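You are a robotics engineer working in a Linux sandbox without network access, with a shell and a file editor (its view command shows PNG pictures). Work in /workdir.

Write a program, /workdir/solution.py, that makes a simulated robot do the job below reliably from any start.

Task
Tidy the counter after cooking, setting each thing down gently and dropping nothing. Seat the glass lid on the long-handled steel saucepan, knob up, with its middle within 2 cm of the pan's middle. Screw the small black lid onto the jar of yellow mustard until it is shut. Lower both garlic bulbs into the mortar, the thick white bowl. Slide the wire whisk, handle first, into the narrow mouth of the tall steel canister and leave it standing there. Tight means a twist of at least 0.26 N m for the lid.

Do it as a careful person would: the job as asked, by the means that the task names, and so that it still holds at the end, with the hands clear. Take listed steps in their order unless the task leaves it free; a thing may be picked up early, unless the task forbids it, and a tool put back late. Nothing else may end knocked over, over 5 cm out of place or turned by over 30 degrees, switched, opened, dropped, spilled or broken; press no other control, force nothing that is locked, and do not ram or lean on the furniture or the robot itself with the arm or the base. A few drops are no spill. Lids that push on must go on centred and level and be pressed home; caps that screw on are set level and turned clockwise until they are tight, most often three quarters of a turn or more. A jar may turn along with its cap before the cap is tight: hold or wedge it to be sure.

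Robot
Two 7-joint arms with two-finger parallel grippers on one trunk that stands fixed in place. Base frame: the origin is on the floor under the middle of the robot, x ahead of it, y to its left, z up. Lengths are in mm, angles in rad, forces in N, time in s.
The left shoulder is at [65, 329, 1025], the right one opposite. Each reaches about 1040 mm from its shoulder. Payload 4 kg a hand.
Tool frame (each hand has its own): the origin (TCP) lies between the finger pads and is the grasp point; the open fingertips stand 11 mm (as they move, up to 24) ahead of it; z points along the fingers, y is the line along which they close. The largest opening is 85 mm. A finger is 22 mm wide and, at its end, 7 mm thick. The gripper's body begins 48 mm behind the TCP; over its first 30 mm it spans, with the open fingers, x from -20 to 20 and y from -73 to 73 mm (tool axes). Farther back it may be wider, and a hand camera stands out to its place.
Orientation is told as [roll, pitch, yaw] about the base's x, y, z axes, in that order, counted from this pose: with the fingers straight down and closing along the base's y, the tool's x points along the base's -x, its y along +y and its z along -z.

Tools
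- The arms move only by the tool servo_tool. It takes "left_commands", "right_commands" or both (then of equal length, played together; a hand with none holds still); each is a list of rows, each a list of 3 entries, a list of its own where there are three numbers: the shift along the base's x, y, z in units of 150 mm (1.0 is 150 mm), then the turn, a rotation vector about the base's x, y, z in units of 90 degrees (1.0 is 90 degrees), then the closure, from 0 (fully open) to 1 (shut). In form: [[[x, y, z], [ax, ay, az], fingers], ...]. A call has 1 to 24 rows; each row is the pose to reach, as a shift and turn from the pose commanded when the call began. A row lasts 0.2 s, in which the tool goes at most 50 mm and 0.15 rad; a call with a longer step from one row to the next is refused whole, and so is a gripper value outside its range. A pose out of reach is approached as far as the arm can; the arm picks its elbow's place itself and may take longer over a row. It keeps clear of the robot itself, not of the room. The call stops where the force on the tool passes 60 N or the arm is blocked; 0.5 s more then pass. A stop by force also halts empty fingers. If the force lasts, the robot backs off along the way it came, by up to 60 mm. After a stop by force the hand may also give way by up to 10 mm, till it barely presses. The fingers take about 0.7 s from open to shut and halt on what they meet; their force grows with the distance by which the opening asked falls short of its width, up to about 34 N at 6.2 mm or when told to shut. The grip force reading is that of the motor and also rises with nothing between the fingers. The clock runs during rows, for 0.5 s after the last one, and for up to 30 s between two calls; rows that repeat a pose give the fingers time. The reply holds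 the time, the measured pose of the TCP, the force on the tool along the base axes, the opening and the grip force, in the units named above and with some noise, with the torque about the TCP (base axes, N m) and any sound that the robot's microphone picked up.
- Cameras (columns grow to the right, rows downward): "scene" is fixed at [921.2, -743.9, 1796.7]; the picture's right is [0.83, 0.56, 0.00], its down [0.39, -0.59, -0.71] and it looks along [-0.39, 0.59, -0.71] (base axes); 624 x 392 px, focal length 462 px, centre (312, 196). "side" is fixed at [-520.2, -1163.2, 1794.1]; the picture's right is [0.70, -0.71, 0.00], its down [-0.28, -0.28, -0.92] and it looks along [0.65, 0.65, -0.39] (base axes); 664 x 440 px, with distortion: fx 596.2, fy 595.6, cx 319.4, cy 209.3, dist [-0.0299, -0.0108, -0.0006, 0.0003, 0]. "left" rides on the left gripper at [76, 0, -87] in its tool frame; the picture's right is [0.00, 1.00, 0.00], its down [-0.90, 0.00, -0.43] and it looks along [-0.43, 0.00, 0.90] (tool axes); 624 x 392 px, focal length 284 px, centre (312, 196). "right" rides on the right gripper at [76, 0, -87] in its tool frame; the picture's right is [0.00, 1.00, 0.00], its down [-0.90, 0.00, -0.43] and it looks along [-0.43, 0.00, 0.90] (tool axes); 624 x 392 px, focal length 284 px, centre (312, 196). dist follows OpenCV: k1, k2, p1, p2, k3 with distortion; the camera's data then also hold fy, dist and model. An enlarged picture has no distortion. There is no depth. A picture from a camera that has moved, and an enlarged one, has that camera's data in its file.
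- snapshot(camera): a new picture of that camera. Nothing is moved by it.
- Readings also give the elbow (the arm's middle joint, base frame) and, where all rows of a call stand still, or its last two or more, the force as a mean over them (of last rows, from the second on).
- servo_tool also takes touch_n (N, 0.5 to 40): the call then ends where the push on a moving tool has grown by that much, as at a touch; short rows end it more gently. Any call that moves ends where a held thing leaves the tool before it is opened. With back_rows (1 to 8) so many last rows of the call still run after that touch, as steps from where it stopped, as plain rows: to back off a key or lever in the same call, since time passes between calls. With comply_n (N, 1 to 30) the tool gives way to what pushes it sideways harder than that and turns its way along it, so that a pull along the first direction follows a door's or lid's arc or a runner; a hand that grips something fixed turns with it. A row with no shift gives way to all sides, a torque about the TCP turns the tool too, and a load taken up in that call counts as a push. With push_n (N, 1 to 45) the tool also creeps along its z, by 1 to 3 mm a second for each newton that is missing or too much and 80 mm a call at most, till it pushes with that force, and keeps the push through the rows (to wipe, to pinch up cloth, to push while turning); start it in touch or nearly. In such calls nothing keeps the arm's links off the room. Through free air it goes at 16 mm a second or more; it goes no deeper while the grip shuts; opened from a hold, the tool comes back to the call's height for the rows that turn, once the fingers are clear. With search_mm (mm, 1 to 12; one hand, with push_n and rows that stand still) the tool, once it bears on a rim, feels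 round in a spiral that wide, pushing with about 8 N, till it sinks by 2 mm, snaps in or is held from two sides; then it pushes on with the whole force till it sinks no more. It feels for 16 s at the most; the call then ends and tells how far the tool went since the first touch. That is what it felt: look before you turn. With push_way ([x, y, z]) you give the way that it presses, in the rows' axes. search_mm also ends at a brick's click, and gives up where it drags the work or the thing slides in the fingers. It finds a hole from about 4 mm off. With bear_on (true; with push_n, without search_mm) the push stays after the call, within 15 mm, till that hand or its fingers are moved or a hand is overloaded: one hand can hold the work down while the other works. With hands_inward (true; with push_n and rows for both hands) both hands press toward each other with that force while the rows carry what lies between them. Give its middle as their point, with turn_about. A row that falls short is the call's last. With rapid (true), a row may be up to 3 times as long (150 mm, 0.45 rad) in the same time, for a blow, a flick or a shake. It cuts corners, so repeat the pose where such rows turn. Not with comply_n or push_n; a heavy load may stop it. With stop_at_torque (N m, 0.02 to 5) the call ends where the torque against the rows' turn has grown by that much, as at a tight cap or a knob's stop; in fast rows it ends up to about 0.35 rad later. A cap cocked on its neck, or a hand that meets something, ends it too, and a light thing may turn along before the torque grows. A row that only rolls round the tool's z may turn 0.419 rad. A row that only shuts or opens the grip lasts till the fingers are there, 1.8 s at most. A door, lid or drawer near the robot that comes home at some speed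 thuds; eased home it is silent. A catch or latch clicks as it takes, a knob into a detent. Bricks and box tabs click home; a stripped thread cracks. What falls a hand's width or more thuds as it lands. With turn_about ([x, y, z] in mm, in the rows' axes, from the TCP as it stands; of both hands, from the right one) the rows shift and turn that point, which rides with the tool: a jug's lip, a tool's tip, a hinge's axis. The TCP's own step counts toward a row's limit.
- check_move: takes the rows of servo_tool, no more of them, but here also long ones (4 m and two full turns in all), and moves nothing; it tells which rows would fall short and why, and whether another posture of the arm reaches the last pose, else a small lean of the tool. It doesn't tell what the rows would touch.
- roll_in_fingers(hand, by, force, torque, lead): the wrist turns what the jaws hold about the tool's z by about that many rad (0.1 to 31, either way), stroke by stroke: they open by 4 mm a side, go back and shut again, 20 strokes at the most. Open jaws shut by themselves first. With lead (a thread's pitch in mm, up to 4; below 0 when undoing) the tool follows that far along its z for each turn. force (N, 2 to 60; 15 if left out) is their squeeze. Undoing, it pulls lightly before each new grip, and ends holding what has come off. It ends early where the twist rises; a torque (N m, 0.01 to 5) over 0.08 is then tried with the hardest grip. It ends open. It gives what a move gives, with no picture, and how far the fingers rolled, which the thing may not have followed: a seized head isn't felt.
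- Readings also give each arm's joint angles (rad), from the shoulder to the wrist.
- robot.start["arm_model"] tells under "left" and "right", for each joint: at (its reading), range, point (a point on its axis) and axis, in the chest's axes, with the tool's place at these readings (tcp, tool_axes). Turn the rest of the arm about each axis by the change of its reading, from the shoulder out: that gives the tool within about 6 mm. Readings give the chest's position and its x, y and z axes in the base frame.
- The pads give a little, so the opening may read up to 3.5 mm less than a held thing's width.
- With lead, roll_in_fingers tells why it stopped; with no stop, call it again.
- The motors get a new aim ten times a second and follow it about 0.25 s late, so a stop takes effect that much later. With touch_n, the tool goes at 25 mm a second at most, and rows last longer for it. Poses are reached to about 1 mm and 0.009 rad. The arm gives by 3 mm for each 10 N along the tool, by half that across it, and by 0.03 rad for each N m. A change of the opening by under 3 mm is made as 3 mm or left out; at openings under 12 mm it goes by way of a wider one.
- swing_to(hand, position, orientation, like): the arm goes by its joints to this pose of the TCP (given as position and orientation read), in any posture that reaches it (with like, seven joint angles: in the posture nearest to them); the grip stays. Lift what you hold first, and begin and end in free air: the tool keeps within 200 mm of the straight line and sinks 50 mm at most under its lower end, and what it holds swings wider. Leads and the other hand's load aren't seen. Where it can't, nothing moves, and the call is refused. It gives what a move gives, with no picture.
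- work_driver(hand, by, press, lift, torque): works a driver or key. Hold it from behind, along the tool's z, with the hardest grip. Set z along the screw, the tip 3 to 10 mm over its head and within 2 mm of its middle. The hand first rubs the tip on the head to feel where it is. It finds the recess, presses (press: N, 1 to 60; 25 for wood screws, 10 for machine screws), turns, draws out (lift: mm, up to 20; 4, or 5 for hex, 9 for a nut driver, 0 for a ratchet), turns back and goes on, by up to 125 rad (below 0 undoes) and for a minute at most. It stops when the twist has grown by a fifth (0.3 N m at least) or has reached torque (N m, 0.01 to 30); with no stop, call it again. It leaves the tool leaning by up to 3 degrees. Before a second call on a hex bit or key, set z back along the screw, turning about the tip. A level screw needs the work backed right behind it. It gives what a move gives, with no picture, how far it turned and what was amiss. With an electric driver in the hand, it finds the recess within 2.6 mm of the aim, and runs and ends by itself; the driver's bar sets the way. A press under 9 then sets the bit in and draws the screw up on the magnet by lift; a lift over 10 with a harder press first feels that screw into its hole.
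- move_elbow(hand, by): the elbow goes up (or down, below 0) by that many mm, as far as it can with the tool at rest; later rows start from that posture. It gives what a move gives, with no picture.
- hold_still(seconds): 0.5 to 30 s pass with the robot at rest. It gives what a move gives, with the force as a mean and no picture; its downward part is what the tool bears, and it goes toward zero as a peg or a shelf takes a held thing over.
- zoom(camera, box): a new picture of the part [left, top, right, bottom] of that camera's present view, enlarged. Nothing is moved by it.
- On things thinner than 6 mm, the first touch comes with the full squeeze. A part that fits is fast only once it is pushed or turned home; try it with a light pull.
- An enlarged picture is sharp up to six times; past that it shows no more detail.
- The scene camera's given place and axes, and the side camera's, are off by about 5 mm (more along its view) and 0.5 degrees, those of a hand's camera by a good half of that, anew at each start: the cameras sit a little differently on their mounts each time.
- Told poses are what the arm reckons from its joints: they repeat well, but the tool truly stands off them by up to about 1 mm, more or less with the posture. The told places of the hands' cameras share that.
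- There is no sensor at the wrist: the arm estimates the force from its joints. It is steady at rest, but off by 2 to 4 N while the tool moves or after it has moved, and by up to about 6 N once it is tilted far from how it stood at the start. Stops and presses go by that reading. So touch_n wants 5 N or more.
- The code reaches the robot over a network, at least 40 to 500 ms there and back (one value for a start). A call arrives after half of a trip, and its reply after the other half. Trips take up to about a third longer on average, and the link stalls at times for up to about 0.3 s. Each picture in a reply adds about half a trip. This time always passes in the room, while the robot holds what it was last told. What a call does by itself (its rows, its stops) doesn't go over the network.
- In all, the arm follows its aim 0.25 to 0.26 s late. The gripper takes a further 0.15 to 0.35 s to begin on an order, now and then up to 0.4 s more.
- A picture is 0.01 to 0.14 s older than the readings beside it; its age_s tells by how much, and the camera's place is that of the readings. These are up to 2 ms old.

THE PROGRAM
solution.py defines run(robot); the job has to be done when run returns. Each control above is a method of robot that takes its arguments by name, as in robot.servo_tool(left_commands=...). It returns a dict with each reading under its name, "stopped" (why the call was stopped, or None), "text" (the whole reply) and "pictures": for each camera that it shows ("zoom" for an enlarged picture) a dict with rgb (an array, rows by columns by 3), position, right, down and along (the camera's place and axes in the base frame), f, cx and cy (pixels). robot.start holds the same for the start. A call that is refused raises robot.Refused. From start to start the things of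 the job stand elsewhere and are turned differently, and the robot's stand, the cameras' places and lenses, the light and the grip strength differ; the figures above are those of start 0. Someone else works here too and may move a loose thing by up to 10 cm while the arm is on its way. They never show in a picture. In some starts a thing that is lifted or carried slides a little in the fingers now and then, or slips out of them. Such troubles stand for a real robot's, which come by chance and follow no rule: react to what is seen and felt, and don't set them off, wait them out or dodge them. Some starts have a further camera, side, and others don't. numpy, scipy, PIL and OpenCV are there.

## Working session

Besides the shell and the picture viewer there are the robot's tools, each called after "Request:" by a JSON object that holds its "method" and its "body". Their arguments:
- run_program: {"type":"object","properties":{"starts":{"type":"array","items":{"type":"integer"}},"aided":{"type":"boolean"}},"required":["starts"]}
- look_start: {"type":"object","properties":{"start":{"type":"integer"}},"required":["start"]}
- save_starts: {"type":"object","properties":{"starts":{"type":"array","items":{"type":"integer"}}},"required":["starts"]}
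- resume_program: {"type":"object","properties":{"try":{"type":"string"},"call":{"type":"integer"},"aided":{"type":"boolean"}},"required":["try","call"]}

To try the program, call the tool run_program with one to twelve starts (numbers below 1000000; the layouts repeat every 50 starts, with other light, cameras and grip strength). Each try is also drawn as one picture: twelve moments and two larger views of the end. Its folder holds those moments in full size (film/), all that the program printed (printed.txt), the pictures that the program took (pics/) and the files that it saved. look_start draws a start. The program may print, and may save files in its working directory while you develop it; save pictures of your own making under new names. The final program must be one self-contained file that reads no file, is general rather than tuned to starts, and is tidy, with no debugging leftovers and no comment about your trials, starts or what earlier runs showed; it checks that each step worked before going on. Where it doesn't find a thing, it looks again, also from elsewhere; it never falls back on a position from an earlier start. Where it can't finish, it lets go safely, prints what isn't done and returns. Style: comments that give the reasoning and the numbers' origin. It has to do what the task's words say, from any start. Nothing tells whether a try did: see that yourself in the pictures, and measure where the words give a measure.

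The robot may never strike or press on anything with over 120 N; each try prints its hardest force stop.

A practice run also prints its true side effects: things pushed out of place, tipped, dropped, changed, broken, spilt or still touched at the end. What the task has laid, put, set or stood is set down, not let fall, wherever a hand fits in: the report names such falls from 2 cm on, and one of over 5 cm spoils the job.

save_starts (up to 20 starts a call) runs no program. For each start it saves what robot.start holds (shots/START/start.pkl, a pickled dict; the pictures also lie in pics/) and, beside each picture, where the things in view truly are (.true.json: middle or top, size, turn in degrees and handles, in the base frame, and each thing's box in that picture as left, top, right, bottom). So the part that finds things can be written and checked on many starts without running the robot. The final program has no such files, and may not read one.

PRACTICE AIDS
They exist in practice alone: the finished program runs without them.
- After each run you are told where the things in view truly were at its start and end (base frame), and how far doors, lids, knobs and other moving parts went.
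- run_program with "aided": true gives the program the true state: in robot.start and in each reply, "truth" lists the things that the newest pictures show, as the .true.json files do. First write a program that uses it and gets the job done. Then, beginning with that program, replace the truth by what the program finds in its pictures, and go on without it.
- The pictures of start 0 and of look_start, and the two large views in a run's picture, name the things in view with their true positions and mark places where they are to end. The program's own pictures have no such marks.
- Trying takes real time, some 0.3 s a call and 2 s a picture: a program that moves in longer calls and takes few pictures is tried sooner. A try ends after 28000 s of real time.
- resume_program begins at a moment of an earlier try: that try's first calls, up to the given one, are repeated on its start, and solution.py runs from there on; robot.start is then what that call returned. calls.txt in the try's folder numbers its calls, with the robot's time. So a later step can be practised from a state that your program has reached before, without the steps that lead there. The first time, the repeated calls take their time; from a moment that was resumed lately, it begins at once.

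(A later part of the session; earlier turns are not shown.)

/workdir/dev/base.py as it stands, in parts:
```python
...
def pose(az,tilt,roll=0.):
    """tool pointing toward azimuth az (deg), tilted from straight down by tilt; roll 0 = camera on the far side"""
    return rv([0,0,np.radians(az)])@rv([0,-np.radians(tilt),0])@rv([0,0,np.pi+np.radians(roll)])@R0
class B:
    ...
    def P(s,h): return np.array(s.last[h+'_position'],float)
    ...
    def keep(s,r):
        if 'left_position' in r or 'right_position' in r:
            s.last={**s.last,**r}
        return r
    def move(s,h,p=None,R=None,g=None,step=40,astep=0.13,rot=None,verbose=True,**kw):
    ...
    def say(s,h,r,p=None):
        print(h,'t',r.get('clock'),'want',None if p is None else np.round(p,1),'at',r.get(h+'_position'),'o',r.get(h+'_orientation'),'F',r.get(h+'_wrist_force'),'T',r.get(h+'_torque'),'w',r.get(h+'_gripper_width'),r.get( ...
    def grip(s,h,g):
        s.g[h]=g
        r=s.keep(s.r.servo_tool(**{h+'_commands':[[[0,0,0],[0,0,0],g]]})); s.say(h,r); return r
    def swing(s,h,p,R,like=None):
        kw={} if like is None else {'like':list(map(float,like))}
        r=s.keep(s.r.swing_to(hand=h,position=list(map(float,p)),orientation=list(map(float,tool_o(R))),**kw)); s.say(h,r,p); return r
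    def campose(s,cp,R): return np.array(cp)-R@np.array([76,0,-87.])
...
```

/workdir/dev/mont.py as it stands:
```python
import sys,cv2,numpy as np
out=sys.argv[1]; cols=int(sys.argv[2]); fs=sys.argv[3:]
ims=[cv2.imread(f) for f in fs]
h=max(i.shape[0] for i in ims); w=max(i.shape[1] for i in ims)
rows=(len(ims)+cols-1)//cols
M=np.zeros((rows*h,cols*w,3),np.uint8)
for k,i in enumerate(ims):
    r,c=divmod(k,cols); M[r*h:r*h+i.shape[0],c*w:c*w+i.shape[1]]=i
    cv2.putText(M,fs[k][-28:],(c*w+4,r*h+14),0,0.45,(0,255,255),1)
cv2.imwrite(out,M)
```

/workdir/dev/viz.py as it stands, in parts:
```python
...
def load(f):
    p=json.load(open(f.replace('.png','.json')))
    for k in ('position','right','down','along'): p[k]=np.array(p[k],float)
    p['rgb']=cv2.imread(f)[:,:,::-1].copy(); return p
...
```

Request:
{"method": "run_program", "body": {"starts": [0], "aided": true}}

```text
start 0: the program ran to its end; ended at 76 s after 42 calls; force stops 0; side effects: whisk is still touched; picture: runs/009_start0/film.png
truly, at the start (base frame, mm): saucepan lid middle [590.0, 260.0, 944.0], turned -90.0 degrees; saucepan middle [770.0, 253.0, 964.0], turned 90.0 degrees; mustard jar middle [650.0, 90.0, 958.0], turned -90.0 degrees; garlic bulb middle [612.0, -89.0, 937.0], turned 70.0 degrees; mortar middle [860.0, -37.0, 960.0], turned 80.0 degrees; garlic bulb middle [735.0, -89.0, 937.0], turned -164.0 degrees; whisk middle [698.0, -173.0, 932.0], turned 101.0 degrees; steel canister middle [620.0, -462.0, 1005.0], turned -55.0 degrees; lid middle [550.0, 60.0, 921.0], turned -90.0 degrees; toaster cancel button middle [725.0, -330.0, 953.0], slid to -0.0 (shut 0.0, open 2.0); toaster browning dial middle [722.0, -390.0, 953.0], turned to 100.0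 degrees (shut 0.0, open 250.0); sponge middle [650.0, -570.0, 931.0]
truly, at the end (base frame, mm): saucepan lid middle [590.0, 260.0, 944.0], turned -90.0 degrees; saucepan middle [770.0, 253.0, 964.0], turned 90.0 degrees; mustard jar middle [650.0, 90.0, 958.0], turned -90.0 degrees; garlic bulb middle [828.0, -62.0, 961.0], turned 167.0 degrees; mortar middle [854.0, -38.0, 960.0], turned 80.0 degrees; garlic bulb middle [877.0, -29.0, 967.0], turned -164.0 degrees; whisk middle [599.0, -172.0, 1116.0], turned 113.0 degrees; steel canister middle [620.0, -462.0, 1005.0], turned -55.0 degrees; toaster cancel button middle [725.0, -330.0, 953.0], slid to -0.0 (shut 0.0, open 2.0); toaster lever middle [831.0, -360.0, 1041.0], slid to -0.0 (shut 0.0, open 76.0); toaster browning dial middle [722.0, -390.0, 953.0], turned to 100.0 degrees (shut 0.0, open 250.0); toaster middle [862.0, -360.0, 1010.0], turned -90.0 degrees; lid middle [550.0, 60.0, 921.0], turned -90.0 degrees; top counter drawer middle [757.0, -271.0, 785.0], slid to 0.0 (shut 0.0, open 495.0); kitchen roll middle [1040.0, -130.0, 1030.0], turned -90.0 degrees
truly, parts that move: toaster cancel button slides from 0 (shut) to 2 (open) mm: -0 at the start, -0 to -0 on the way, -0 at the end; toaster browning dial turns from 0 (shut) to 250 (open) degrees: 100 at the start, 100 to 100 on the way, 100 at the end; toaster lever slides from 0 (shut) to 76 (open) mm: -0 at the start, -0 to -0 on the way, -0 at the end; top counter drawer slides from 0 (shut) to 495 (open) mm: 0 at the start, 0 to 0 on the way, 0 at the end; second counter drawer slides from 0 (shut) to 495 (open) mm: 0 at the start, 0 to 0 on the way, 0 at the end
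 line, as far along as the tool got []
    [('garlic bulb', [875.0, -30.0, 1011.0], 69.0, 0, [989.0, 1033.0]), ('mortar', [854.0, -38.0, 960.0], 80.0, 0, [915.0, 1006.0]), ('garlic bulb', [878.0, -29.0, 967.0], -164.0, 3, [943.0, 990.0])]
right t 61.8 want None at [866.6, -33.7, 1019.3] o [0.002, 0.584, -2.791] F [-0.6, -2.5, 0.5] T [0.29, -0.16, 0.12] w 55.2 0.0 q [0.372, 1.148, 0.283, 0.159, -0.279, 1.255, 0.024] el [420.0, -194.9, 1195.0]   []
    [('garlic bulb', [827.0, -62.0, 962.0], 166.0, 123, [922.0, 1002.0]), ('mortar', [854.0, -38.0, 960.0], 80.0, 0, [915.0, 1006.0]), ('garlic bulb', [877.0, -29.0, 967.0], -164.0, 3, [943.0, 990.0])]
right t 64.3 want [ 836.6  -43.7 1119.3] at [852.2, -37.9, 1063.1] o [0.003, 0.587, -2.791] F [-0.7, -4.4, -3.0] T [0.6, -0.49, 0.16] w 55.5 0.0 q [0.36, 1.136, 0.342, 0.033, -0.335, 1.386, 0.002] el [420.0, -200.9, 1200.1]   []
    [('garlic bulb', [828.0, -62.0, 961.0], 167.0, 123, [921.0, 1001.0]), ('mortar', [854.0, -38.0, 960.0], 80.0, 0, [915.0, 1006.0]), ('garlic bulb', [877.0, -29.0, 967.0], -164.0, 3, [943.0, 990.0])]
right t 66.4 want [ 725.6 -170.8 1034.5] at [725.0, -171.7, 1035.8] o [-0.002, 0.18, -3.096] F [0.1, -1.9, -0.8] T [0.38, -0.2, 0.05] w 68.5 0.1 q [0.353, 0.857, 0.375, 0.604, -0.269, 1.531, -0.094] el [361.9, -225.1, 1298.0]   []
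    [('whisk', [698.0, -173.0, 932.0], 101.0, 86, [887.0, 978.0])]
right t 68.8 want [ 761.2 -170.   945.8] at [761.6, -169.6, 944.5] o [-0.005, 0.169, -3.095] F [-0.3, -1.5, -0.9] T [0.23, -0.24, 0.01] w 68.5 0.1 q [0.326, 1.002, 0.351, 0.593, -0.284, 1.407, -0.087] el [398.8, -221.0, 1250.0]   []
right t 70.3 want None at [761.6, -169.8, 945.2] o [-0.005, 0.171, -3.094] F [-0.2, -1.1, -1.0] T [0.21, -0.25, 0.0] w 36.0 34.1 q [0.326, 1.0, 0.353, 0.593, -0.284, 1.405, -0.087] el [397.9, -221.1, 1250.3]   []
    [('whisk', [698.0, -171.0, 932.0], 101.0, 86, [887.0, 978.0])]
right t 72.0 want [ 761.2 -170.   975.8] at [760.9, -170.0, 975.5] o [0.009, 0.169, -3.094] F [-0.3, -1.4, -1.5] T [0.22, -0.17, 0.05] w 36.0 0.8 q [0.316, 1.007, 0.356, 0.478, -0.274, 1.513, -0.106] el [401.1, -224.1, 1248.1]   []
    [('whisk', [699.0, -172.0, 946.0], 112.0, 81, [887.0, 1005.0])]
right t 75.0 want [ 661.2 -170.  1145.8] at [660.9, -169.8, 1146.3] o [-0.005, 0.176, -3.096] F [0.4, -1.5, -1.9] T [0.26, -0.09, -0.03] w 36.0 33.7 q [0.387, 0.705, 0.398, 0.539, -0.253, 1.749, -0.124] el [317.0, -232.0, 1344.1]   []
    [('whisk', [599.0, -171.0, 1116.0], 113.0, 80, [1057.0, 1175.0])]
```

```bash
cd /workdir && cat > dev/show.sh <<'E'
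#!/bin/bash
# show.sh scale cols files...
s=$1; c=$2; shift 2
python3 /workdir/dev/mont.py /tmp/m1.png $c "$@"
python3 -c "
import cv2; a=cv2.imread('/tmp/m1.png'); cv2.imwrite('/tmp/m1.png',cv2.resize(a,None,fx=$s,fy=$s,interpolation=cv2.INTER_AREA))"
E
chmod +x dev/show.sh; cat runs/009_start0/printed.txt | sed -e 's/ q \[[^]]*\] el \[[^]]*\]//' -e 's/ T \[[^]]*\]//' -e 's/ o \[[^]]*\]//' | cut -c1-230; dev/show.sh 0.55 4 $(ls runs/009_start0/pics/*.png | grep -v 000_ | tail -12)
```

```text
left t 8.2 want [ 420  330 1200] at [419.5, 330.3, 1199.7] F [0.0, -0.5, 0.0] w 85.2 0.1   []
right t 17.7 want [ 420 -330 1200] at [419.7, -329.9, 1200.1] F [-0.6, -1.5, -2.3] w 85.2 0.1   []
right t 21.1 want [ 687.8  -91.6 1095.7] at [687.7, -92.6, 1096.8] F [0.9, -2.4, -2.2] w 72.5 0.1   []
right t 23.1 want [707.4 -99.1 979.3] at [708.5, -98.4, 978.0] F [-0.5, -4.4, -1.2] w 72.5 0.1   []
right t 24.4 want [727.8 -91.6 945.7] at [727.4, -91.0, 945.4] F [-0.5, -4.0, -0.1] w 72.5 0.1   []
right t 26.2 want None at [727.2, -91.2, 945.8] F [-0.2, -4.1, 0.0] w 47.2 33.6   []
    [('garlic bulb', [612.0, -89.0, 937.0], 70.0, 0, [915.0, 959.0]), ('garlic bulb', [735.0, -88.0, 937.0], -164.0, 2, [914.0, 960.0])]
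right t 27.7 want [ 727.8  -91.6 1065.7] at [728.5, -91.4, 1066.4] F [-0.2, -3.6, -1.4] w 47.2 33.8   []
right t 30.1 want [ 879.1  -30.  1051.7] at [857.1, -38.9, 1052.9] F [0.0, -3.0, -2.7] w 47.2 32.8   []
    [('garlic bulb', [612.0, -89.0, 937.0], 70.0, 0, [915.0, 959.0]), ('garlic bulb', [865.0, -36.0, 1044.0], -164.0, 3, [1020.0, 1067.0])]
right t 31.9 want [ 879.1  -30.  1011.7] at [865.9, -35.9, 1030.9] F [-0.2, -2.3, -0.7] w 47.2 34.3   []
right t 35.9 want [879.1 -30.  956.7] at [876.1, -31.1, 976.0] F [-0.6, -3.0, -0.7] w 47.2 33.7 STOP stopped in row 16 (right hand): the force on the tool changed by as much as was asked; the commanded pose now lies on the row's l
    [('garlic bulb', [612.0, -89.0, 937.0], 70.0, 0, [915.0, 959.0]), ('mortar', [860.0, -37.0, 960.0], 80.0, 0, [915.0, 1006.0]), ('garlic bulb', [884.0, -28.0, 967.0], -165.0, 3, [944.0, 991.0])]
right t 41.7 want None at [876.1, -31.0, 976.0] F [-0.4, -2.5, -1.7] w 51.2 0.1   []
    [('garlic bulb', [612.0, -89.0, 937.0], 70.0, 0, [915.0, 959.0]), ('mortar', [860.0, -37.0, 960.0], 80.0, 0, [915.0, 1006.0]), ('garlic bulb', [883.0, -28.0, 967.0], -163.0, 3, [943.0, 990.0])]
right t 43.9 want [ 846.1  -41.  1076. ] at [844.6, -41.5, 1074.4] F [-1.8, -2.2, 0.7] w 55.5 0.0   []
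    [('garlic bulb', [612.0, -89.0, 937.0], 70.0, 0, [915.0, 959.0]), ('mortar', [854.0, -38.0, 960.0], 80.0, 0, [915.0, 1006.0]), ('garlic bulb', [877.0, -29.0, 967.0], -164.0, 3, [943.0, 990.0])]
right t 46.9 want [ 564.8  -91.6 1095.7] at [565.6, -91.7, 1096.6] F [1.2, -1.4, -0.3] w 72.8 0.1   []
right t 48.3 want [584.4 -99.1 979.3] at [584.6, -99.2, 979.2] F [0.5, -3.3, 0.2] w 72.8 0.0   []
right t 49.6 want [604.8 -91.6 945.7] at [605.1, -91.2, 946.6] F [-0.1, -2.8, 0.9] w 72.8 0.1   []
right t 51.6 want None at [604.9, -91.3, 946.6] F [0.0, -2.6, 0.5] w 46.8 33.2   []
    [('garlic bulb', [612.0, -88.0, 937.0], 69.0, 0, [915.0, 959.0]), ('garlic bulb', [877.0, -29.0, 967.0], -164.0, 3, [943.0, 990.0])]
right t 53.1 want [ 604.8  -91.6 1065.7] at [604.4, -91.3, 1066.0] F [-0.2, -3.6, -2.0] w 46.8 33.6   []
right t 56.5 want [ 879.1  -30.  1051.7] at [854.9, -35.5, 1051.3] F [-0.5, -3.5, -2.8] w 46.8 33.8   []
    [('garlic bulb', [862.0, -32.0, 1042.0], 69.0, 0, [1020.0, 1064.0]), ('garlic bulb', [877.0, -29.0, 967.0], -164.0, 3, [943.0, 990.0])]
right t 58.5 want [ 879.1  -30.  1011.7] at [864.8, -33.8, 1030.5] F [-0.8, -4.2, -0.2] w 46.8 33.6   []
right t 60.3 want [879.1 -30.  956.7] at [867.4, -33.4, 1020.4] F [-0.6, -3.5, -0.2] w 46.8 33.5 STOP stopped in row 6 (right hand): the force on the tool changed by as much as was asked; the commanded pose now lies on the row's l
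    [('garlic bulb', [875.0, -30.0, 1011.0], 69.0, 0, [989.0, 1033.0]), ('mortar', [854.0, -38.0, 960.0], 80.0, 0, [915.0, 1006.0]), ('garlic bulb', [878.0, -29.0, 967.0], -164.0, 3, [943.0, 990.0])]
right t 61.8 want None at [866.6, -33.7, 1019.3] F [-0.6, -2.5, 0.5] w 55.2 0.0   []
    [('garlic bulb', [827.0, -62.0, 962.0], 166.0, 123, [922.0, 1002.0]), ('mortar', [854.0, -38.0, 960.0], 80.0, 0, [915.0, 1006.0]), ('garlic bulb', [877.0, -29.0, 967.0], -164.0, 3, [943.0, 990.0])]
right t 64.3 want [ 836.6  -43.7 1119.3] at [852.2, -37.9, 1063.1] F [-0.7, -4.4, -3.0] w 55.5 0.0   []
    [('garlic bulb', [828.0, -62.0, 961.0], 167.0, 123, [921.0, 1001.0]), ('mortar', [854.0, -38.0, 960.0], 80.0, 0, [915.0, 1006.0]), ('garlic bulb', [877.0, -29.0, 967.0], -164.0, 3, [943.0, 990.0])]
right t 66.4 want [ 725.6 -170.8 1034.5] at [725.0, -171.7, 1035.8] F [0.1, -1.9, -0.8] w 68.5 0.1   []
    [('whisk', [698.0, -173.0, 932.0], 101.0, 86, [887.0, 978.0])]
right t 68.8 want [ 761.2 -170.   945.8] at [761.6, -169.6, 944.5] F [-0.3, -1.5, -0.9] w 68.5 0.1   []
right t 70.3 want None at [761.6, -169.8, 945.2] F [-0.2, -1.1, -1.0] w 36.0 34.1   []
    [('whisk', [698.0, -171.0, 932.0], 101.0, 86, [887.0, 978.0])]
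right t 72.0 want [ 761.2 -170.   975.8] at [760.9, -170.0, 975.5] F [-0.3, -1.4, -1.5] w 36.0 0.8   []
    [('whisk', [699.0, -172.0, 946.0], 112.0, 81, [887.0, 1005.0])]
right t 75.0 want [ 661.2 -170.  1145.8] at [660.9, -169.8, 1146.3] F [0.4, -1.5, -1.9] w 36.0 33.7   []
    [('whisk', [599.0, -171.0, 1116.0], 113.0, 80, [1057.0, 1175.0])]
```

View /tmp/m1.png

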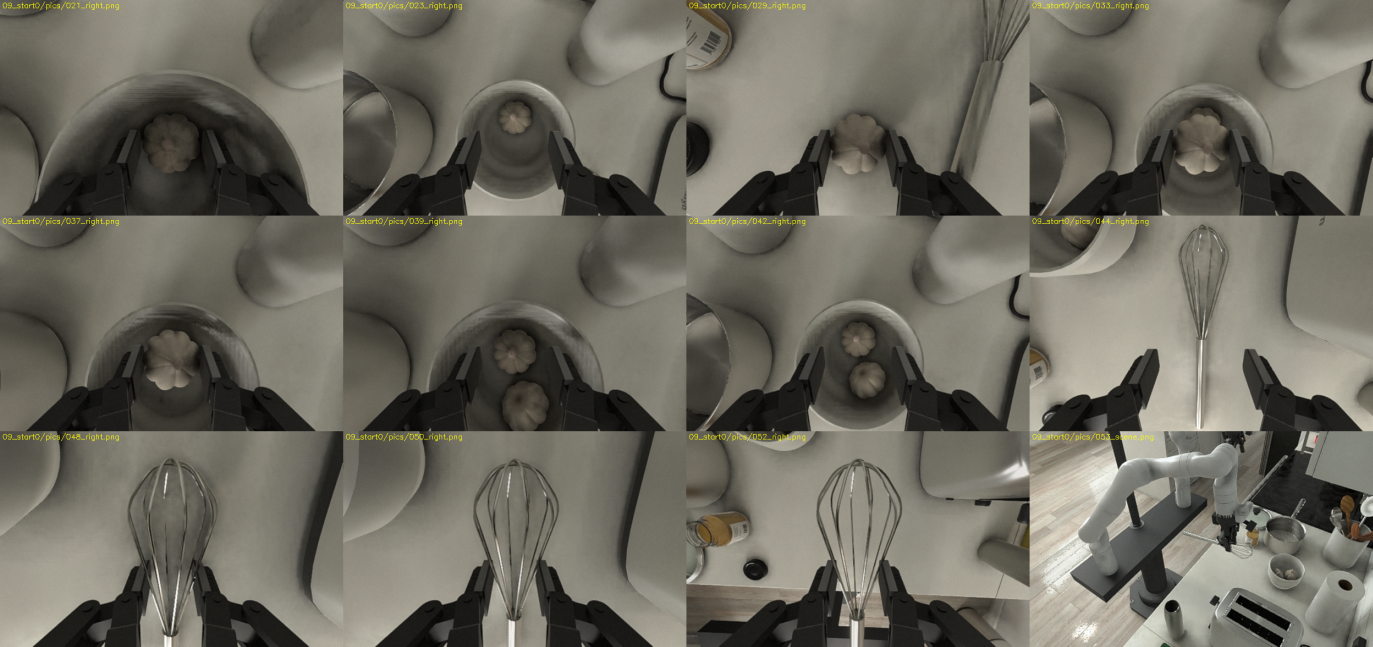

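```bash
cd /workdir && tail -3 runs/009_start0/calls.txt; grep -n . runs/008_start0/calls.txt | sed -n 34,44p; cat > dev/e6.py <<'E'
def run(robot):
    b=B(robot); h='right'
    r=b.keep(robot.hold_still(seconds=0.5)); b.g[h]=1
    def tr(name,cam='right'):
        t=robot.snapshot(camera=cam)['truth']; t=t['things'] if isinstance(t,dict) else t
        o=[x for x in t if x['name'] in name]
        print('   ',[(x['name'],x['centre'],x['yaw'],x['tilt'],x['foot_top_z']) for x in o]); return o
    b.move(h,[620,-250,1330],pose(2.7,40))
    R=pose(40,90); z=R[:,2]
    b.move('left',[430,-50,1250],pose(-60,70))
    robot.snapshot(camera='left')
    g=np.array([620,-462,1335])-10*z
    b.move(h,g,R); tr(['whisk']); o=tr(['whisk'],'left')
    b.move(h,g-[0,0,60],R,step=5,touch_n=5); tr(['whisk'],'left')
    b.move(h,g-[0,0,170],R,step=10); tr(['whisk'],'left')
    b.move(h,g-[0,0,215],R,step=4,touch_n=5); tr(['whisk','steel canister'],'left'); tr(['whisk'])
    b.grip(h,0);  tr(['whisk','steel canister'],'left')
    b.move(h,b.P(h)-70*z,R); tr(['whisk','steel canister']); robot.snapshot(camera='scene')
E
cat dev/base.py dev/e6.py > solution.py
```

```text
40 75.0 s servo_tool
41 75.2 s snapshot
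42 75.4 s snapshot
34:34 61.8 s servo_tool
35:35 61.9 s snapshot
36:36 63.7 s servo_tool
37:37 64.7 s servo_tool
38:38 64.8 s snapshot
39:39 67.2 s servo_tool
40:40 67.4 s snapshot
41:41 114.3 s roll_in_fingers
42:42 114.5 s snapshot
43:43 127.1 s roll_in_fingers
44:44 127.2 s snapshot
```

Request:
{"method": "resume_program", "body": {"try": "009_start0", "call": 40, "aided": true}}

```text
start 0: the program ran to its end; ended at 100 s after 19 calls; force stops 0; side effects: none; picture: runs/010_start0/film.png
truly, at the start (base frame, mm): saucepan lid middle [590.0, 260.0, 944.0], turned -90.0 degrees; saucepan middle [770.0, 253.0, 964.0], turned 90.0 degrees; mustard jar middle [650.0, 90.0, 958.0], turned -90.0 degrees; garlic bulb middle [612.0, -89.0, 937.0], turned 70.0 degrees; mortar middle [860.0, -37.0, 960.0], turned 80.0 degrees; garlic bulb middle [735.0, -89.0, 937.0], turned -164.0 degrees; whisk middle [698.0, -173.0, 932.0], turned 101.0 degrees; steel canister middle [620.0, -462.0, 1005.0], turned -55.0 degrees; lid middle [550.0, 60.0, 921.0], turned -90.0 degrees; toaster cancel button middle [725.0, -330.0, 953.0], slid to -0.0 (shut 0.0, open 2.0); toaster browning dial middle [722.0, -390.0, 953.0], turned to 100.0 degrees (shut 0.0, open 250.0); sponge middle [650.0, -570.0, 931.0]
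truly, at the end (base frame, mm): saucepan lid middle [590.0, 260.0, 944.0], turned -90.0 degrees; saucepan middle [770.0, 253.0, 964.0], turned 90.0 degrees; mustard jar middle [650.0, 90.0, 958.0], turned -90.0 degrees; garlic bulb middle [828.0, -62.0, 961.0], turned 167.0 degrees; mortar middle [854.0, -38.0, 960.0], turned 80.0 degrees; garlic bulb middle [877.0, -29.0, 967.0], turned -164.0 degrees; whisk middle [623.0, -456.0, 1066.0], turned -164.0 degrees; steel canister middle [620.0, -462.0, 1005.0], turned -55.0 degrees; sponge middle [650.0, -570.0, 931.0]; toaster browning dial middle [722.0, -390.0, 953.0], turned to 100.0 degrees (shut 0.0, open 250.0); toaster lever middle [831.0, -360.0, 1041.0], slid to -0.0 (shut 0.0, open 76.0); lid middle [550.0, 60.0, 921.0], turned -90.0 degrees; toaster middle [862.0, -360.0, 1010.0], turned -90.0 degrees
truly, parts that move: toaster cancel button slides from 0 (shut) to 2 (open) mm: -0 at the start, -0 to -0 on the way, -0 at the end; toaster browning dial turns from 0 (shut) to 250 (open) degrees: 100 at the start, 100 to 100 on the way, 100 at the end; toaster lever slides from 0 (shut) to 76 (open) mm: -0 at the start, -0 to -0 on the way, -0 at the end; top counter drawer slides from 0 (shut) to 495 (open) mm: 0 at the start, 0 to 0 on the way, 0 at the end; second counter drawer slides from 0 (shut) to 495 (open) mm: 0 at the start, 0 to 0 on the way, 0 at the end
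t [430.5, -50.3, 1249.4] o [-0.006, 1.222, 2.089] F [-0.3, -0.5, -0.8] T [-0.2, -0.07, -0.19] w 85.2 0.1 q [1.203, -0.145, 0.599, 1.974, -1.257, 0.4, 1.473] el [45.1, 386.0, 1442.0]   []
right t 85.3 want [ 612.3 -468.4 1335. ] at [611.9, -467.5, 1334.6] o [-2.702, 1.567, 1.136] F [2.8, -8.2, -2.1] T [0.14, -0.43, 1.07] w 36.0 33.9 q [-0.391, 0.421, 0.651, 1.47, -1.789, 1.752, 1.806] el [219.9, -402.9, 1406.9]   []
    [('whisk', [626.0, -454.0, 1269.0], -163.0, 1, [1121.0, 1417.0])]
    [('whisk', [626.0, -453.0, 1269.0], -163.0, 1, [1121.0, 1417.0])]
right t 89.7 want [ 612.3 -468.4 1275. ] at [612.2, -468.6, 1275.6] o [-2.585, 1.569, 1.255] F [3.3, -6.8, -1.3] T [0.06, -0.25, 1.02] w 36.0 33.7 q [-0.401, 0.475, 0.632, 1.59, -1.784, 1.778, 1.974] el [237.0, -412.9, 1396.9]   []
    [('whisk', [626.0, -455.0, 1210.0], -163.0, 1, [1062.0, 1358.0])]
right t 93.0 want [ 612.3 -468.4 1165. ] at [611.9, -468.5, 1164.4] o [-0.625, 1.567, -3.061] F [3.8, -7.1, -1.1] T [-0.02, -0.21, 1.02] w 36.0 33.9 q [-0.466, 0.621, 0.543, 1.742, -1.763, 1.812, 2.274] el [278.0, -447.0, 1365.0]   []
    [('whisk', [625.0, -455.0, 1099.0], -163.0, 1, [951.0, 1247.0])]
right t 96.2 want [ 612.3 -468.4 1120. ] at [612.2, -468.6, 1131.8] o [1.491, 1.571, -0.958] F [4.4, -6.4, -0.8] T [0.22, -0.38, 1.01] w 36.0 33.8 q [-0.518, 0.665, 0.461, 1.778, -1.749, 1.785, 2.374] el [284.2, -464.7, 1354.1] STOP stopped in row 12 (right hand): the force on the tool changed by as much as was asked; the commanded pose now lies on the row's line, as far along as the tool got []
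    [('whisk', [625.0, -456.0, 1066.0], -163.0, 1, [918.0, 1214.0]), ('steel canister', [620.0, -462.0, 1005.0], -55.0, 0, [915.0, 1095.0])]
    [('whisk', [625.0, -456.0, 1066.0], -163.0, 1, [918.0, 1214.0])]
right t 98.3 want None at [612.2, -468.8, 1131.8] o [2.054, 1.571, -0.393] F [4.0, -5.8, -1.9] T [0.29, -0.44, 0.88] w 85.2 0.0 q [-0.518, 0.663, 0.459, 1.78, -1.751, 1.784, 2.377] el [284.2, -464.7, 1354.1]   []
    [('whisk', [623.0, -456.0, 1066.0], -164.0, 0, [919.0, 1214.0]), ('steel canister', [620.0, -462.0, 1005.0], -55.0, 0, [915.0, 1095.0])]
right t 99.8 want [ 558.6 -513.8 1131.8] at [559.2, -513.6, 1131.7] o [1.955, 1.571, -0.494] F [2.9, -6.0, -1.5] T [0.19, -0.4, 0.82] w 85.2 0.0 q [-0.759, 0.648, 0.321, 1.773, -1.595, 1.808, 2.409] el [241.2, -510.0, 1359.2]   []
    [('whisk', [623.0, -456.0, 1066.0], -164.0, 0, [919.0, 1214.0]), ('steel canister', [620.0, -462.0, 1005.0], -55.0, 0, [915.0, 1095.0])]
```

```bash
cd /workdir && cat runs/010_start0/printed.txt | sed -e 's/ T \[[^]]*\]//' -e 's/ o \[[^]]*\]//' | cut -c1-250; dev/show.sh 0.7 3 $(ls runs/010_start0/pics/*.png | grep -v 000_ | tail -9)
```

```text
right t 78.2 want [ 620. -250. 1330.] at [620.2, -250.6, 1329.9] F [0.9, -3.0, -1.4] w 36.0 33.7 q [0.492, 0.197, 0.44, 0.96, -0.058, 1.306, -0.047] el [137.8, -295.2, 1437.0]   []
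left t 81.4 want [ 430.  -50. 1250.] at [430.5, -50.3, 1249.4] F [-0.3, -0.5, -0.8] w 85.2 0.1 q [1.203, -0.145, 0.599, 1.974, -1.257, 0.4, 1.473] el [45.1, 386.0, 1442.0]   []
right t 85.3 want [ 612.3 -468.4 1335. ] at [611.9, -467.5, 1334.6] F [2.8, -8.2, -2.1] w 36.0 33.9 q [-0.391, 0.421, 0.651, 1.47, -1.789, 1.752, 1.806] el [219.9, -402.9, 1406.9]   []
    [('whisk', [626.0, -454.0, 1269.0], -163.0, 1, [1121.0, 1417.0])]
    [('whisk', [626.0, -453.0, 1269.0], -163.0, 1, [1121.0, 1417.0])]
right t 89.7 want [ 612.3 -468.4 1275. ] at [612.2, -468.6, 1275.6] F [3.3, -6.8, -1.3] w 36.0 33.7 q [-0.401, 0.475, 0.632, 1.59, -1.784, 1.778, 1.974] el [237.0, -412.9, 1396.9]   []
    [('whisk', [626.0, -455.0, 1210.0], -163.0, 1, [1062.0, 1358.0])]
right t 93.0 want [ 612.3 -468.4 1165. ] at [611.9, -468.5, 1164.4] F [3.8, -7.1, -1.1] w 36.0 33.9 q [-0.466, 0.621, 0.543, 1.742, -1.763, 1.812, 2.274] el [278.0, -447.0, 1365.0]   []
    [('whisk', [625.0, -455.0, 1099.0], -163.0, 1, [951.0, 1247.0])]
right t 96.2 want [ 612.3 -468.4 1120. ] at [612.2, -468.6, 1131.8] F [4.4, -6.4, -0.8] w 36.0 33.8 q [-0.518, 0.665, 0.461, 1.778, -1.749, 1.785, 2.374] el [284.2, -464.7, 1354.1] STOP stopped in row 12 (right hand): the force on the tool changed by
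    [('whisk', [625.0, -456.0, 1066.0], -163.0, 1, [918.0, 1214.0]), ('steel canister', [620.0, -462.0, 1005.0], -55.0, 0, [915.0, 1095.0])]
    [('whisk', [625.0, -456.0, 1066.0], -163.0, 1, [918.0, 1214.0])]
right t 98.3 want None at [612.2, -468.8, 1131.8] F [4.0, -5.8, -1.9] w 85.2 0.0 q [-0.518, 0.663, 0.459, 1.78, -1.751, 1.784, 2.377] el [284.2, -464.7, 1354.1]   []
    [('whisk', [623.0, -456.0, 1066.0], -164.0, 0, [919.0, 1214.0]), ('steel canister', [620.0, -462.0, 1005.0], -55.0, 0, [915.0, 1095.0])]
right t 99.8 want [ 558.6 -513.8 1131.8] at [559.2, -513.6, 1131.7] F [2.9, -6.0, -1.5] w 85.2 0.0 q [-0.759, 0.648, 0.321, 1.773, -1.595, 1.808, 2.409] el [241.2, -510.0, 1359.2]   []
    [('whisk', [623.0, -456.0, 1066.0], -164.0, 0, [919.0, 1214.0]), ('steel canister', [620.0, -462.0, 1005.0], -55.0, 0, [915.0, 1095.0])]
```

View /tmp/m1.png

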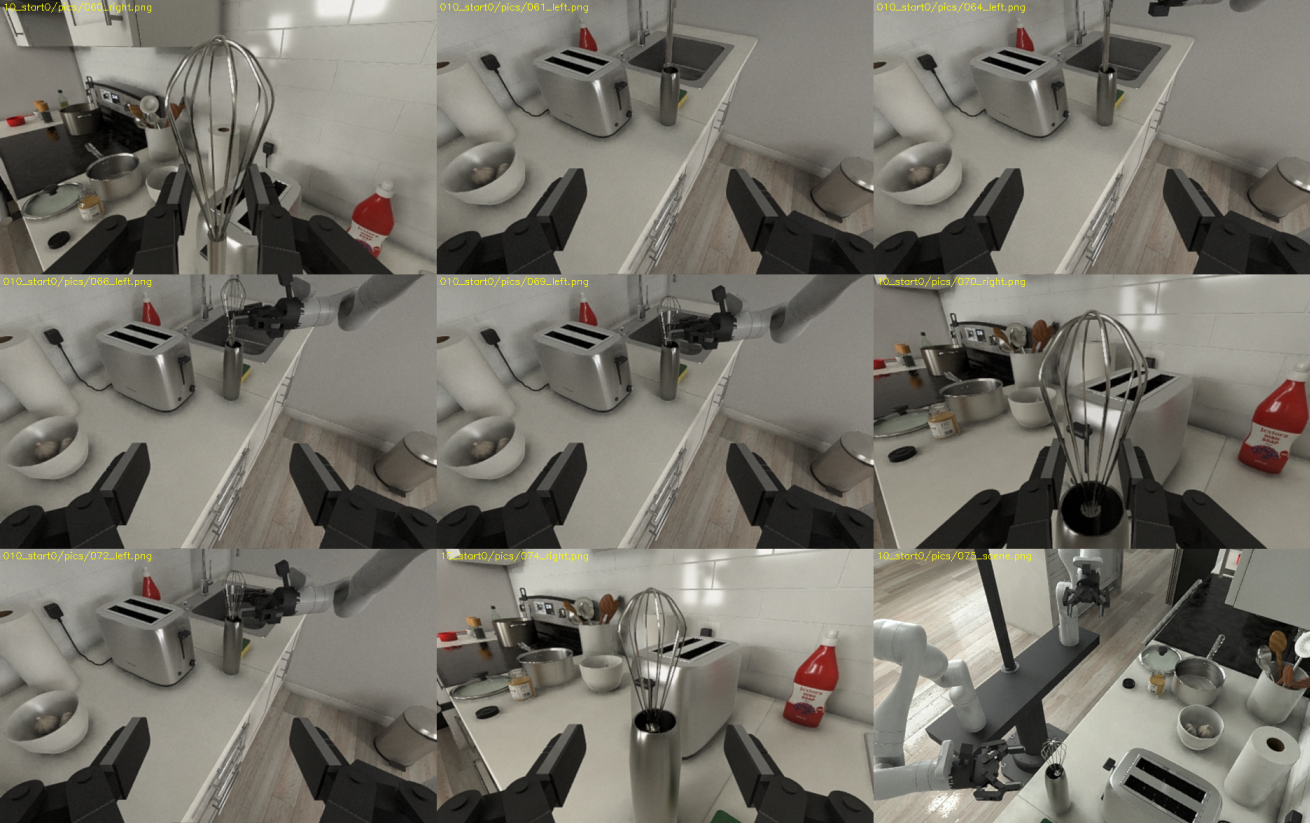

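```bash
cd /workdir && cat > dev/e7.py <<'E'
def run(robot):
    b=B(robot); h='left'
    r=b.keep(robot.hold_still(seconds=0.5)); b.g[h]=1
    def tr():
        t=robot.snapshot(camera='right')['truth']; t=t['things'] if isinstance(t,dict) else t
        print('   ',[(x['name'],x['centre'],x['yaw'],x['tilt'],x['foot_top_z']) for x in t if x['name'] in('lid','mustard jar')])
    RL=pose(-100,0); j=np.array([650,90.5,938.])
    b.move(h,j+[0,0,92],RL)
    for off in ([0,0],[1.5,0],[0,3],[4.5,0],[0,-6],[-3,0]):
        o=np.r_[off,0]; print(off)
        b.move(h,j+o+[0,0,92],RL,verbose=False)
        r=b.move(h,j+o+[0,0,70],RL,step=2,touch_n=6); tr()
        if off!=[-3,0]: b.move(h,b.P(h)+[0,0,12],RL,verbose=False)
    r=b.keep(robot.roll_in_fingers(hand=h,by=9.0,force=30,torque=0.45,lead=4)); b.say(h,r); print(r['text'].split('chest axes')[1][55:]); tr()
E
cat dev/base.py dev/e7.py > solution.py
```

```text
(no output)
```

Request:
{"method": "resume_program", "body": {"try": "008_start0", "call": 37, "aided": true}}

```text
start 0: the program ran to its end; ended at 152 s after 27 calls; force stops 0; side effects: mustard jar is still touched; picture: runs/011_start0/film.png
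truly, at the start (base frame, mm): saucepan lid middle [590.0, 260.0, 944.0], turned -90.0 degrees; saucepan middle [770.0, 253.0, 964.0], turned 90.0 degrees; mustard jar middle [650.0, 90.0, 958.0], turned -90.0 degrees; garlic bulb middle [612.0, -89.0, 937.0], turned 70.0 degrees; mortar middle [860.0, -37.0, 960.0], turned 80.0 degrees; garlic bulb middle [735.0, -89.0, 937.0], turned -164.0 degrees; whisk middle [698.0, -173.0, 932.0], turned 101.0 degrees; steel canister middle [620.0, -462.0, 1005.0], turned -55.0 degrees; lid middle [550.0, 60.0, 921.0], turned -90.0 degrees; toaster cancel button middle [725.0, -330.0, 953.0], slid to -0.0 (shut 0.0, open 2.0); toaster browning dial middle [722.0, -390.0, 953.0], turned to 100.0 degrees (shut 0.0, open 250.0); sponge middle [650.0, -570.0, 931.0]
truly, at the end (base frame, mm): saucepan lid middle [770.0, 170.0, 1030.0], turned -90.0 degrees; saucepan middle [770.0, 253.0, 964.0], turned 90.0 degrees; mustard jar middle [649.0, 90.0, 958.0], turned -92.0 degrees; garlic bulb middle [612.0, -89.0, 937.0], turned 70.0 degrees; mortar middle [860.0, -37.0, 960.0], turned 80.0 degrees; garlic bulb middle [735.0, -89.0, 937.0], turned -164.0 degrees; whisk middle [698.0, -173.0, 932.0], turned 101.0 degrees; steel canister middle [620.0, -462.0, 1005.0], turned -55.0 degrees; lid middle [649.0, 90.0, 998.0], turned -166.0 degrees; cooking spoon middle [988.0, 203.0, 1047.0], turned 144.0 degrees; ladle middle [988.0, 237.0, 1027.0], turned 82.0 degrees; wooden spoon middle [1006.0, 185.0, 1063.0], turned 125.0 degrees; wooden spoon middle [1010.0, 259.0, 1050.0], turned -151.0 degrees; utensil crock middle [1021.0, 225.0, 999.0], turned -90.0 degrees; wooden spatula middle [1028.0, 188.0, 1051.0], turned -158.0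 degrees; top counter drawer middle [757.0, -271.0, 785.0], slid to 0.0 (shut 0.0, open 495.0)
truly, parts that move: toaster cancel button slides from 0 (shut) to 2 (open) mm: -0 at the start, -0 to -0 on the way, -0 at the end; toaster browning dial turns from 0 (shut) to 250 (open) degrees: 100 at the start, 100 to 100 on the way, 100 at the end; toaster lever slides from 0 (shut) to 76 (open) mm: -0 at the start, -0 to -0 on the way, -0 at the end; top counter drawer slides from 0 (shut) to 495 (open) mm: 0 at the start, 0 to 0 on the way, 0 at the end
T [0.05, 0.07, -0.01] w 50.8 34.4 q [0.312, 0.892, -0.253, 0.571, 0.194, 1.693, 1.295] el [372.0, 235.2, 1290.0] STOP stopped in row 9 (left hand): the force on the tool changed by as much as was asked; the commanded pose now lies on the row's line, as far along as the tool got []
    [('mustard jar', [650.0, 91.0, 958.0], -89.0, 0, [915.0, 1001.0]), ('lid', [650.0, 92.0, 1007.0], -166.0, 1, [1000.0, 1014.0])]
[4.5, 0]
left t 84.9 want [ 654.5   90.5 1008. ] at [654.7, 90.5, 1022.0] o [-0.002, 0.005, 1.387] F [-1.0, -0.7, 1.1] T [0.02, -0.21, -0.07] w 50.8 33.6 q [0.318, 0.909, -0.253, 0.527, 0.197, 1.714, 1.307] el [376.0, 231.9, 1283.9] STOP stopped in row 9 (left hand): the force on the tool changed by as much as was asked; the commanded pose now lies on the row's line, as far along as the tool got []
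    [('mustard jar', [650.0, 91.0, 958.0], -89.0, 0, [915.0, 1001.0]), ('lid', [654.0, 90.0, 1009.0], -166.0, 1, [1002.0, 1016.0])]
[0, -6]
left t 89.4 want [ 650.    84.5 1008. ] at [650.0, 84.7, 1020.7] o [-0.002, -0.003, 1.398] F [-0.5, -1.0, 1.5] T [0.08, -0.05, -0.1] w 50.8 33.4 q [0.332, 0.904, -0.248, 0.543, 0.199, 1.707, 1.285] el [373.8, 228.2, 1285.9] STOP stopped in row 9 (left hand): the force on the tool changed by as much as was asked; the commanded pose now lies on the row's line, as far along as the tool got []
    [('mustard jar', [650.0, 91.0, 958.0], -89.0, 0, [915.0, 1001.0]), ('lid', [650.0, 84.0, 1008.0], -166.0, 0, [1001.0, 1014.0])]
[-3, 0]
left t 94.3 want [ 647.    90.5 1008. ] at [647.7, 90.7, 1016.2] o [-0.005, 0.0, 1.398] F [-0.9, -1.8, 2.1] T [0.11, -0.02, -0.13] w 50.8 32.0 q [0.314, 0.878, -0.251, 0.613, 0.195, 1.66, 1.285] el [368.0, 236.0, 1294.9] STOP stopped in row 11 (left hand): the force on the tool changed by as much as was asked; the commanded pose now lies on the row's line, as far along as the tool got []
    [('mustard jar', [650.0, 91.0, 958.0], -89.0, 0, [915.0, 1001.0]), ('lid', [648.0, 90.0, 1008.0], -166.0, 1, [1001.0, 1014.0])]
left t 151.7 want None at [648.8, 90.5, 1016.3] o [0.0, -0.005, 1.367] F [-1.0, -1.1, -0.1] T [0.03, -0.19, -0.08] w 74.8 0.1 q [0.323, 0.888, -0.234, 0.588, 0.187, 1.677, 1.323] el [370.0, 232.1, 1291.0] STOP the twist at the wrist rose to the torque asked for []
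ingers rolled: 6.248
strokes: 7
stopped: the twist at the wrist rose to the torque asked for
    [('mustard jar', [649.0, 90.0, 958.0], -92.0, 0, [915.0, 1001.0]), ('lid', [649.0, 90.0, 998.0], -166.0, 0, [991.0, 1005.0])]
```

```bash
cd /workdir && cat runs/011_start0/printed.txt | sed -e 's/ q \[[^]]*\] el \[[^]]*\]//' -e 's/stopped in row.*//' | cut -c1-200
```

```text
left t 68.0 want [ 650.    90.5 1030. ] at [649.8, 89.9, 1029.5] o [-0.002, 0.0, 1.403] F [-1.2, -0.4, 2.3] T [-0.12, -0.13, -0.05] w 50.8 33.4   []
[0, 0]
left t 71.7 want [ 650.    90.5 1008. ] at [649.9, 91.0, 1016.8] o [-0.002, 0.0, 1.396] F [0.3, -0.1, 2.2] T [-0.16, -0.14, -0.04] w 50.8 34.0 STOP 
    [('mustard jar', [650.0, 91.0, 958.0], -89.0, 0, [915.0, 1001.0]), ('lid', [650.0, 91.0, 1001.0], -165.0, 0, [994.0, 1008.0])]
[1.5, 0]
left t 75.9 want [ 651.5   90.5 1008. ] at [652.0, 90.9, 1023.5] o [-0.002, -0.002, 1.396] F [-0.8, -1.4, 1.8] T [0.13, 0.03, -0.13] w 50.8 34.1 STOP 
    [('mustard jar', [650.0, 91.0, 958.0], -89.0, 0, [915.0, 1001.0]), ('lid', [652.0, 90.0, 1008.0], -165.0, 0, [1001.0, 1014.0])]
[0, 3]
left t 80.5 want [ 650.    93.5 1008. ] at [650.2, 92.6, 1020.7] o [0.0, 0.004, 1.398] F [0.4, -1.5, 0.3] T [0.05, 0.07, -0.01] w 50.8 34.4 STOP 
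    [('mustard jar', [650.0, 91.0, 958.0], -89.0, 0, [915.0, 1001.0]), ('lid', [650.0, 92.0, 1007.0], -166.0, 1, [1000.0, 1014.0])]
[4.5, 0]
left t 84.9 want [ 654.5   90.5 1008. ] at [654.7, 90.5, 1022.0] o [-0.002, 0.005, 1.387] F [-1.0, -0.7, 1.1] T [0.02, -0.21, -0.07] w 50.8 33.6 STOP 
    [('mustard jar', [650.0, 91.0, 958.0], -89.0, 0, [915.0, 1001.0]), ('lid', [654.0, 90.0, 1009.0], -166.0, 1, [1002.0, 1016.0])]
[0, -6]
left t 89.4 want [ 650.    84.5 1008. ] at [650.0, 84.7, 1020.7] o [-0.002, -0.003, 1.398] F [-0.5, -1.0, 1.5] T [0.08, -0.05, -0.1] w 50.8 33.4 STOP 
    [('mustard jar', [650.0, 91.0, 958.0], -89.0, 0, [915.0, 1001.0]), ('lid', [650.0, 84.0, 1008.0], -166.0, 0, [1001.0, 1014.0])]
[-3, 0]
left t 94.3 want [ 647.    90.5 1008. ] at [647.7, 90.7, 1016.2] o [-0.005, 0.0, 1.398] F [-0.9, -1.8, 2.1] T [0.11, -0.02, -0.13] w 50.8 32.0 STOP 
    [('mustard jar', [650.0, 91.0, 958.0], -89.0, 0, [915.0, 1001.0]), ('lid', [648.0, 90.0, 1008.0], -166.0, 1, [1001.0, 1014.0])]
left t 151.7 want None at [648.8, 90.5, 1016.3] o [0.0, -0.005, 1.367] F [-1.0, -1.1, -0.1] T [0.03, -0.19, -0.08] w 74.8 0.1 STOP the twist at the wrist rose to the torque asked for []
ingers rolled: 6.248
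strokes: 7
stopped: the twist at the wrist rose to the torque asked for
    [('mustard jar', [649.0, 90.0, 958.0], -92.0, 0, [915.0, 1001.0]), ('lid', [649.0, 90.0, 998.0], -166.0, 0, [991.0, 1005.0])]
```

```bash
cd /workdir && cat > /tmp/t.py <<'E'
exec(open('dev/viz.py').read())
def ray(f,uv,off):
    p=load(f); d=p['right']*(uv[0]-p['cx'])/p['f']+p['down']*(uv[1]-p['cy'])/p['f']+p['along']; return p['position']-np.array(off),d/np.linalg.norm(d)
def tri(rs):
    A=sum(np.eye(3)-np.outer(d,d) for o,d in rs); b=sum((np.eye(3)-np.outer(d,d))@o for o,d in rs); x=np.linalg.solve(A,b)
    return x.round(), [round(np.linalg.norm(np.cross(x-o,d)),1) for o,d in rs]
# cabinet front-bottom-left corner and front-bottom-right corner (kitchen frame = start 0)
print(tri([ray('shots/1/pics/000_scene.png',(122,128),(50,50,0)),ray('shots/7/pics/000_scene.png',(82,924-784),(50,100,0)),ray('shots/0/pics/000_side.png',(277,84),(0,0,0))]))
print(tri([ray('shots/1/pics/000_scene.png',(283,72),(50,50,0)),ray('shots/0/pics/000_scene.png',(502,107),(0,0,0)),ray('shots/0/pics/000_side.png',(369,96),(0,0,0))]))
E
python3 /tmp/t.py
cat > dev/e8.py <<'E'
import json
def run(robot):
    b=B(robot); rng=np.random.default_rng(int(abs(robot.start['pictures']['scene']['position'][0])*10))
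    T={}; log=[]
    def note(t):
        for x in (t['things'] if isinstance(t,dict) else t): T[(x['name'],tuple(x['centre']))]=x
    def snap(h,tag):
        r=robot.snapshot(camera=h); note(r['truth']); p=r['pictures'][h]
        log.append(dict(tag=tag,hand=h,pic=p,P=b.P(h),R=b.R(h),w=b.last[h+'_gripper_width'],truth=r['truth']))
    note(robot.start['truth'])
    R=pose(0,42)
    for h,y in (('left',260),('right',-380)):
        b.swing(h,b.campose([540,y,1400],R),R,[0,0,0,1.2,0,1.2,0])
    snap('left','survey'); snap('right','survey')
    R=pose(-10,42); b.move('left',b.campose([540,20,1400],R),R); snap('left','survey'); b.move('left',[480,300,1280],R)
    R=pose(10,42); b.move('right',b.campose([540,-140,1400],R),R); snap('right','survey')
    def get(n): return [np.array(x['centre']) for k,x in T.items() if k[0]==n]
    def look(h,tag,c,tilt,d,spread=8):
        sh=np.array([60,330 if h=='left' else -330]); az=np.degrees(np.arctan2(c[1]-sh[1],c[0]-sh[0]))
        R=pose(az,tilt); p=np.array(c)-d*R[:,2]+np.r_[rng.normal(0,spread,2),0]
        p0=b.P(h); b.move(h,[p0[0],p0[1],max(p0[2],1150)],verbose=False) if p0[2]<1150 else 0
        b.move(h,[p[0],p[1],max(p[2],1150)],R,verbose=False); b.move(h,p,R); snap(h,tag)
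    c=get('whisk')[0]; look('right','whisk',[c[0]+60,c[1],936],15,110)
    for c in get('garlic bulb'): look('right','garlic',[c[0],c[1],934],35,110)
    c=get('mortar')[0]; look('right','mortar',[c[0],c[1],1006],50,120)
    c=get('steel canister')[0]; look('right','canister',[c[0],c[1],1095],30,110)
    b.move('right',[450,-380,1280],pose(0,30))
    c=get('saucepan lid')[0]; look('left','glass',[c[0],c[1],967],32,110)
    c=get('saucepan')[0]; look('left','pan',[c[0],c[1]-83,1012],40,130)
    c=get('lid')[0]; look('left','cap',[c[0],c[1],928],0,110,4)
    c=get('mustard jar')[0]; look('left','jar',[c[0],c[1],1001],25,110)
    for l in log:
        for k in ('position','right','down','along'): l['pic'][k]=np.array(l['pic'][k])
    pickle.dump(dict(log=log,T=list(T.values())),open('data.pkl','wb'))
E
cat dev/base.py dev/e8.py > solution.py
```

```text
(array([ 826.,  352., 1405.]), [np.float64(16.8), np.float64(22.6), np.float64(16.7)])
(array([ 824.,  -55., 1394.]), [np.float64(3.3), np.float64(19.3), np.float64(21.4)])
```

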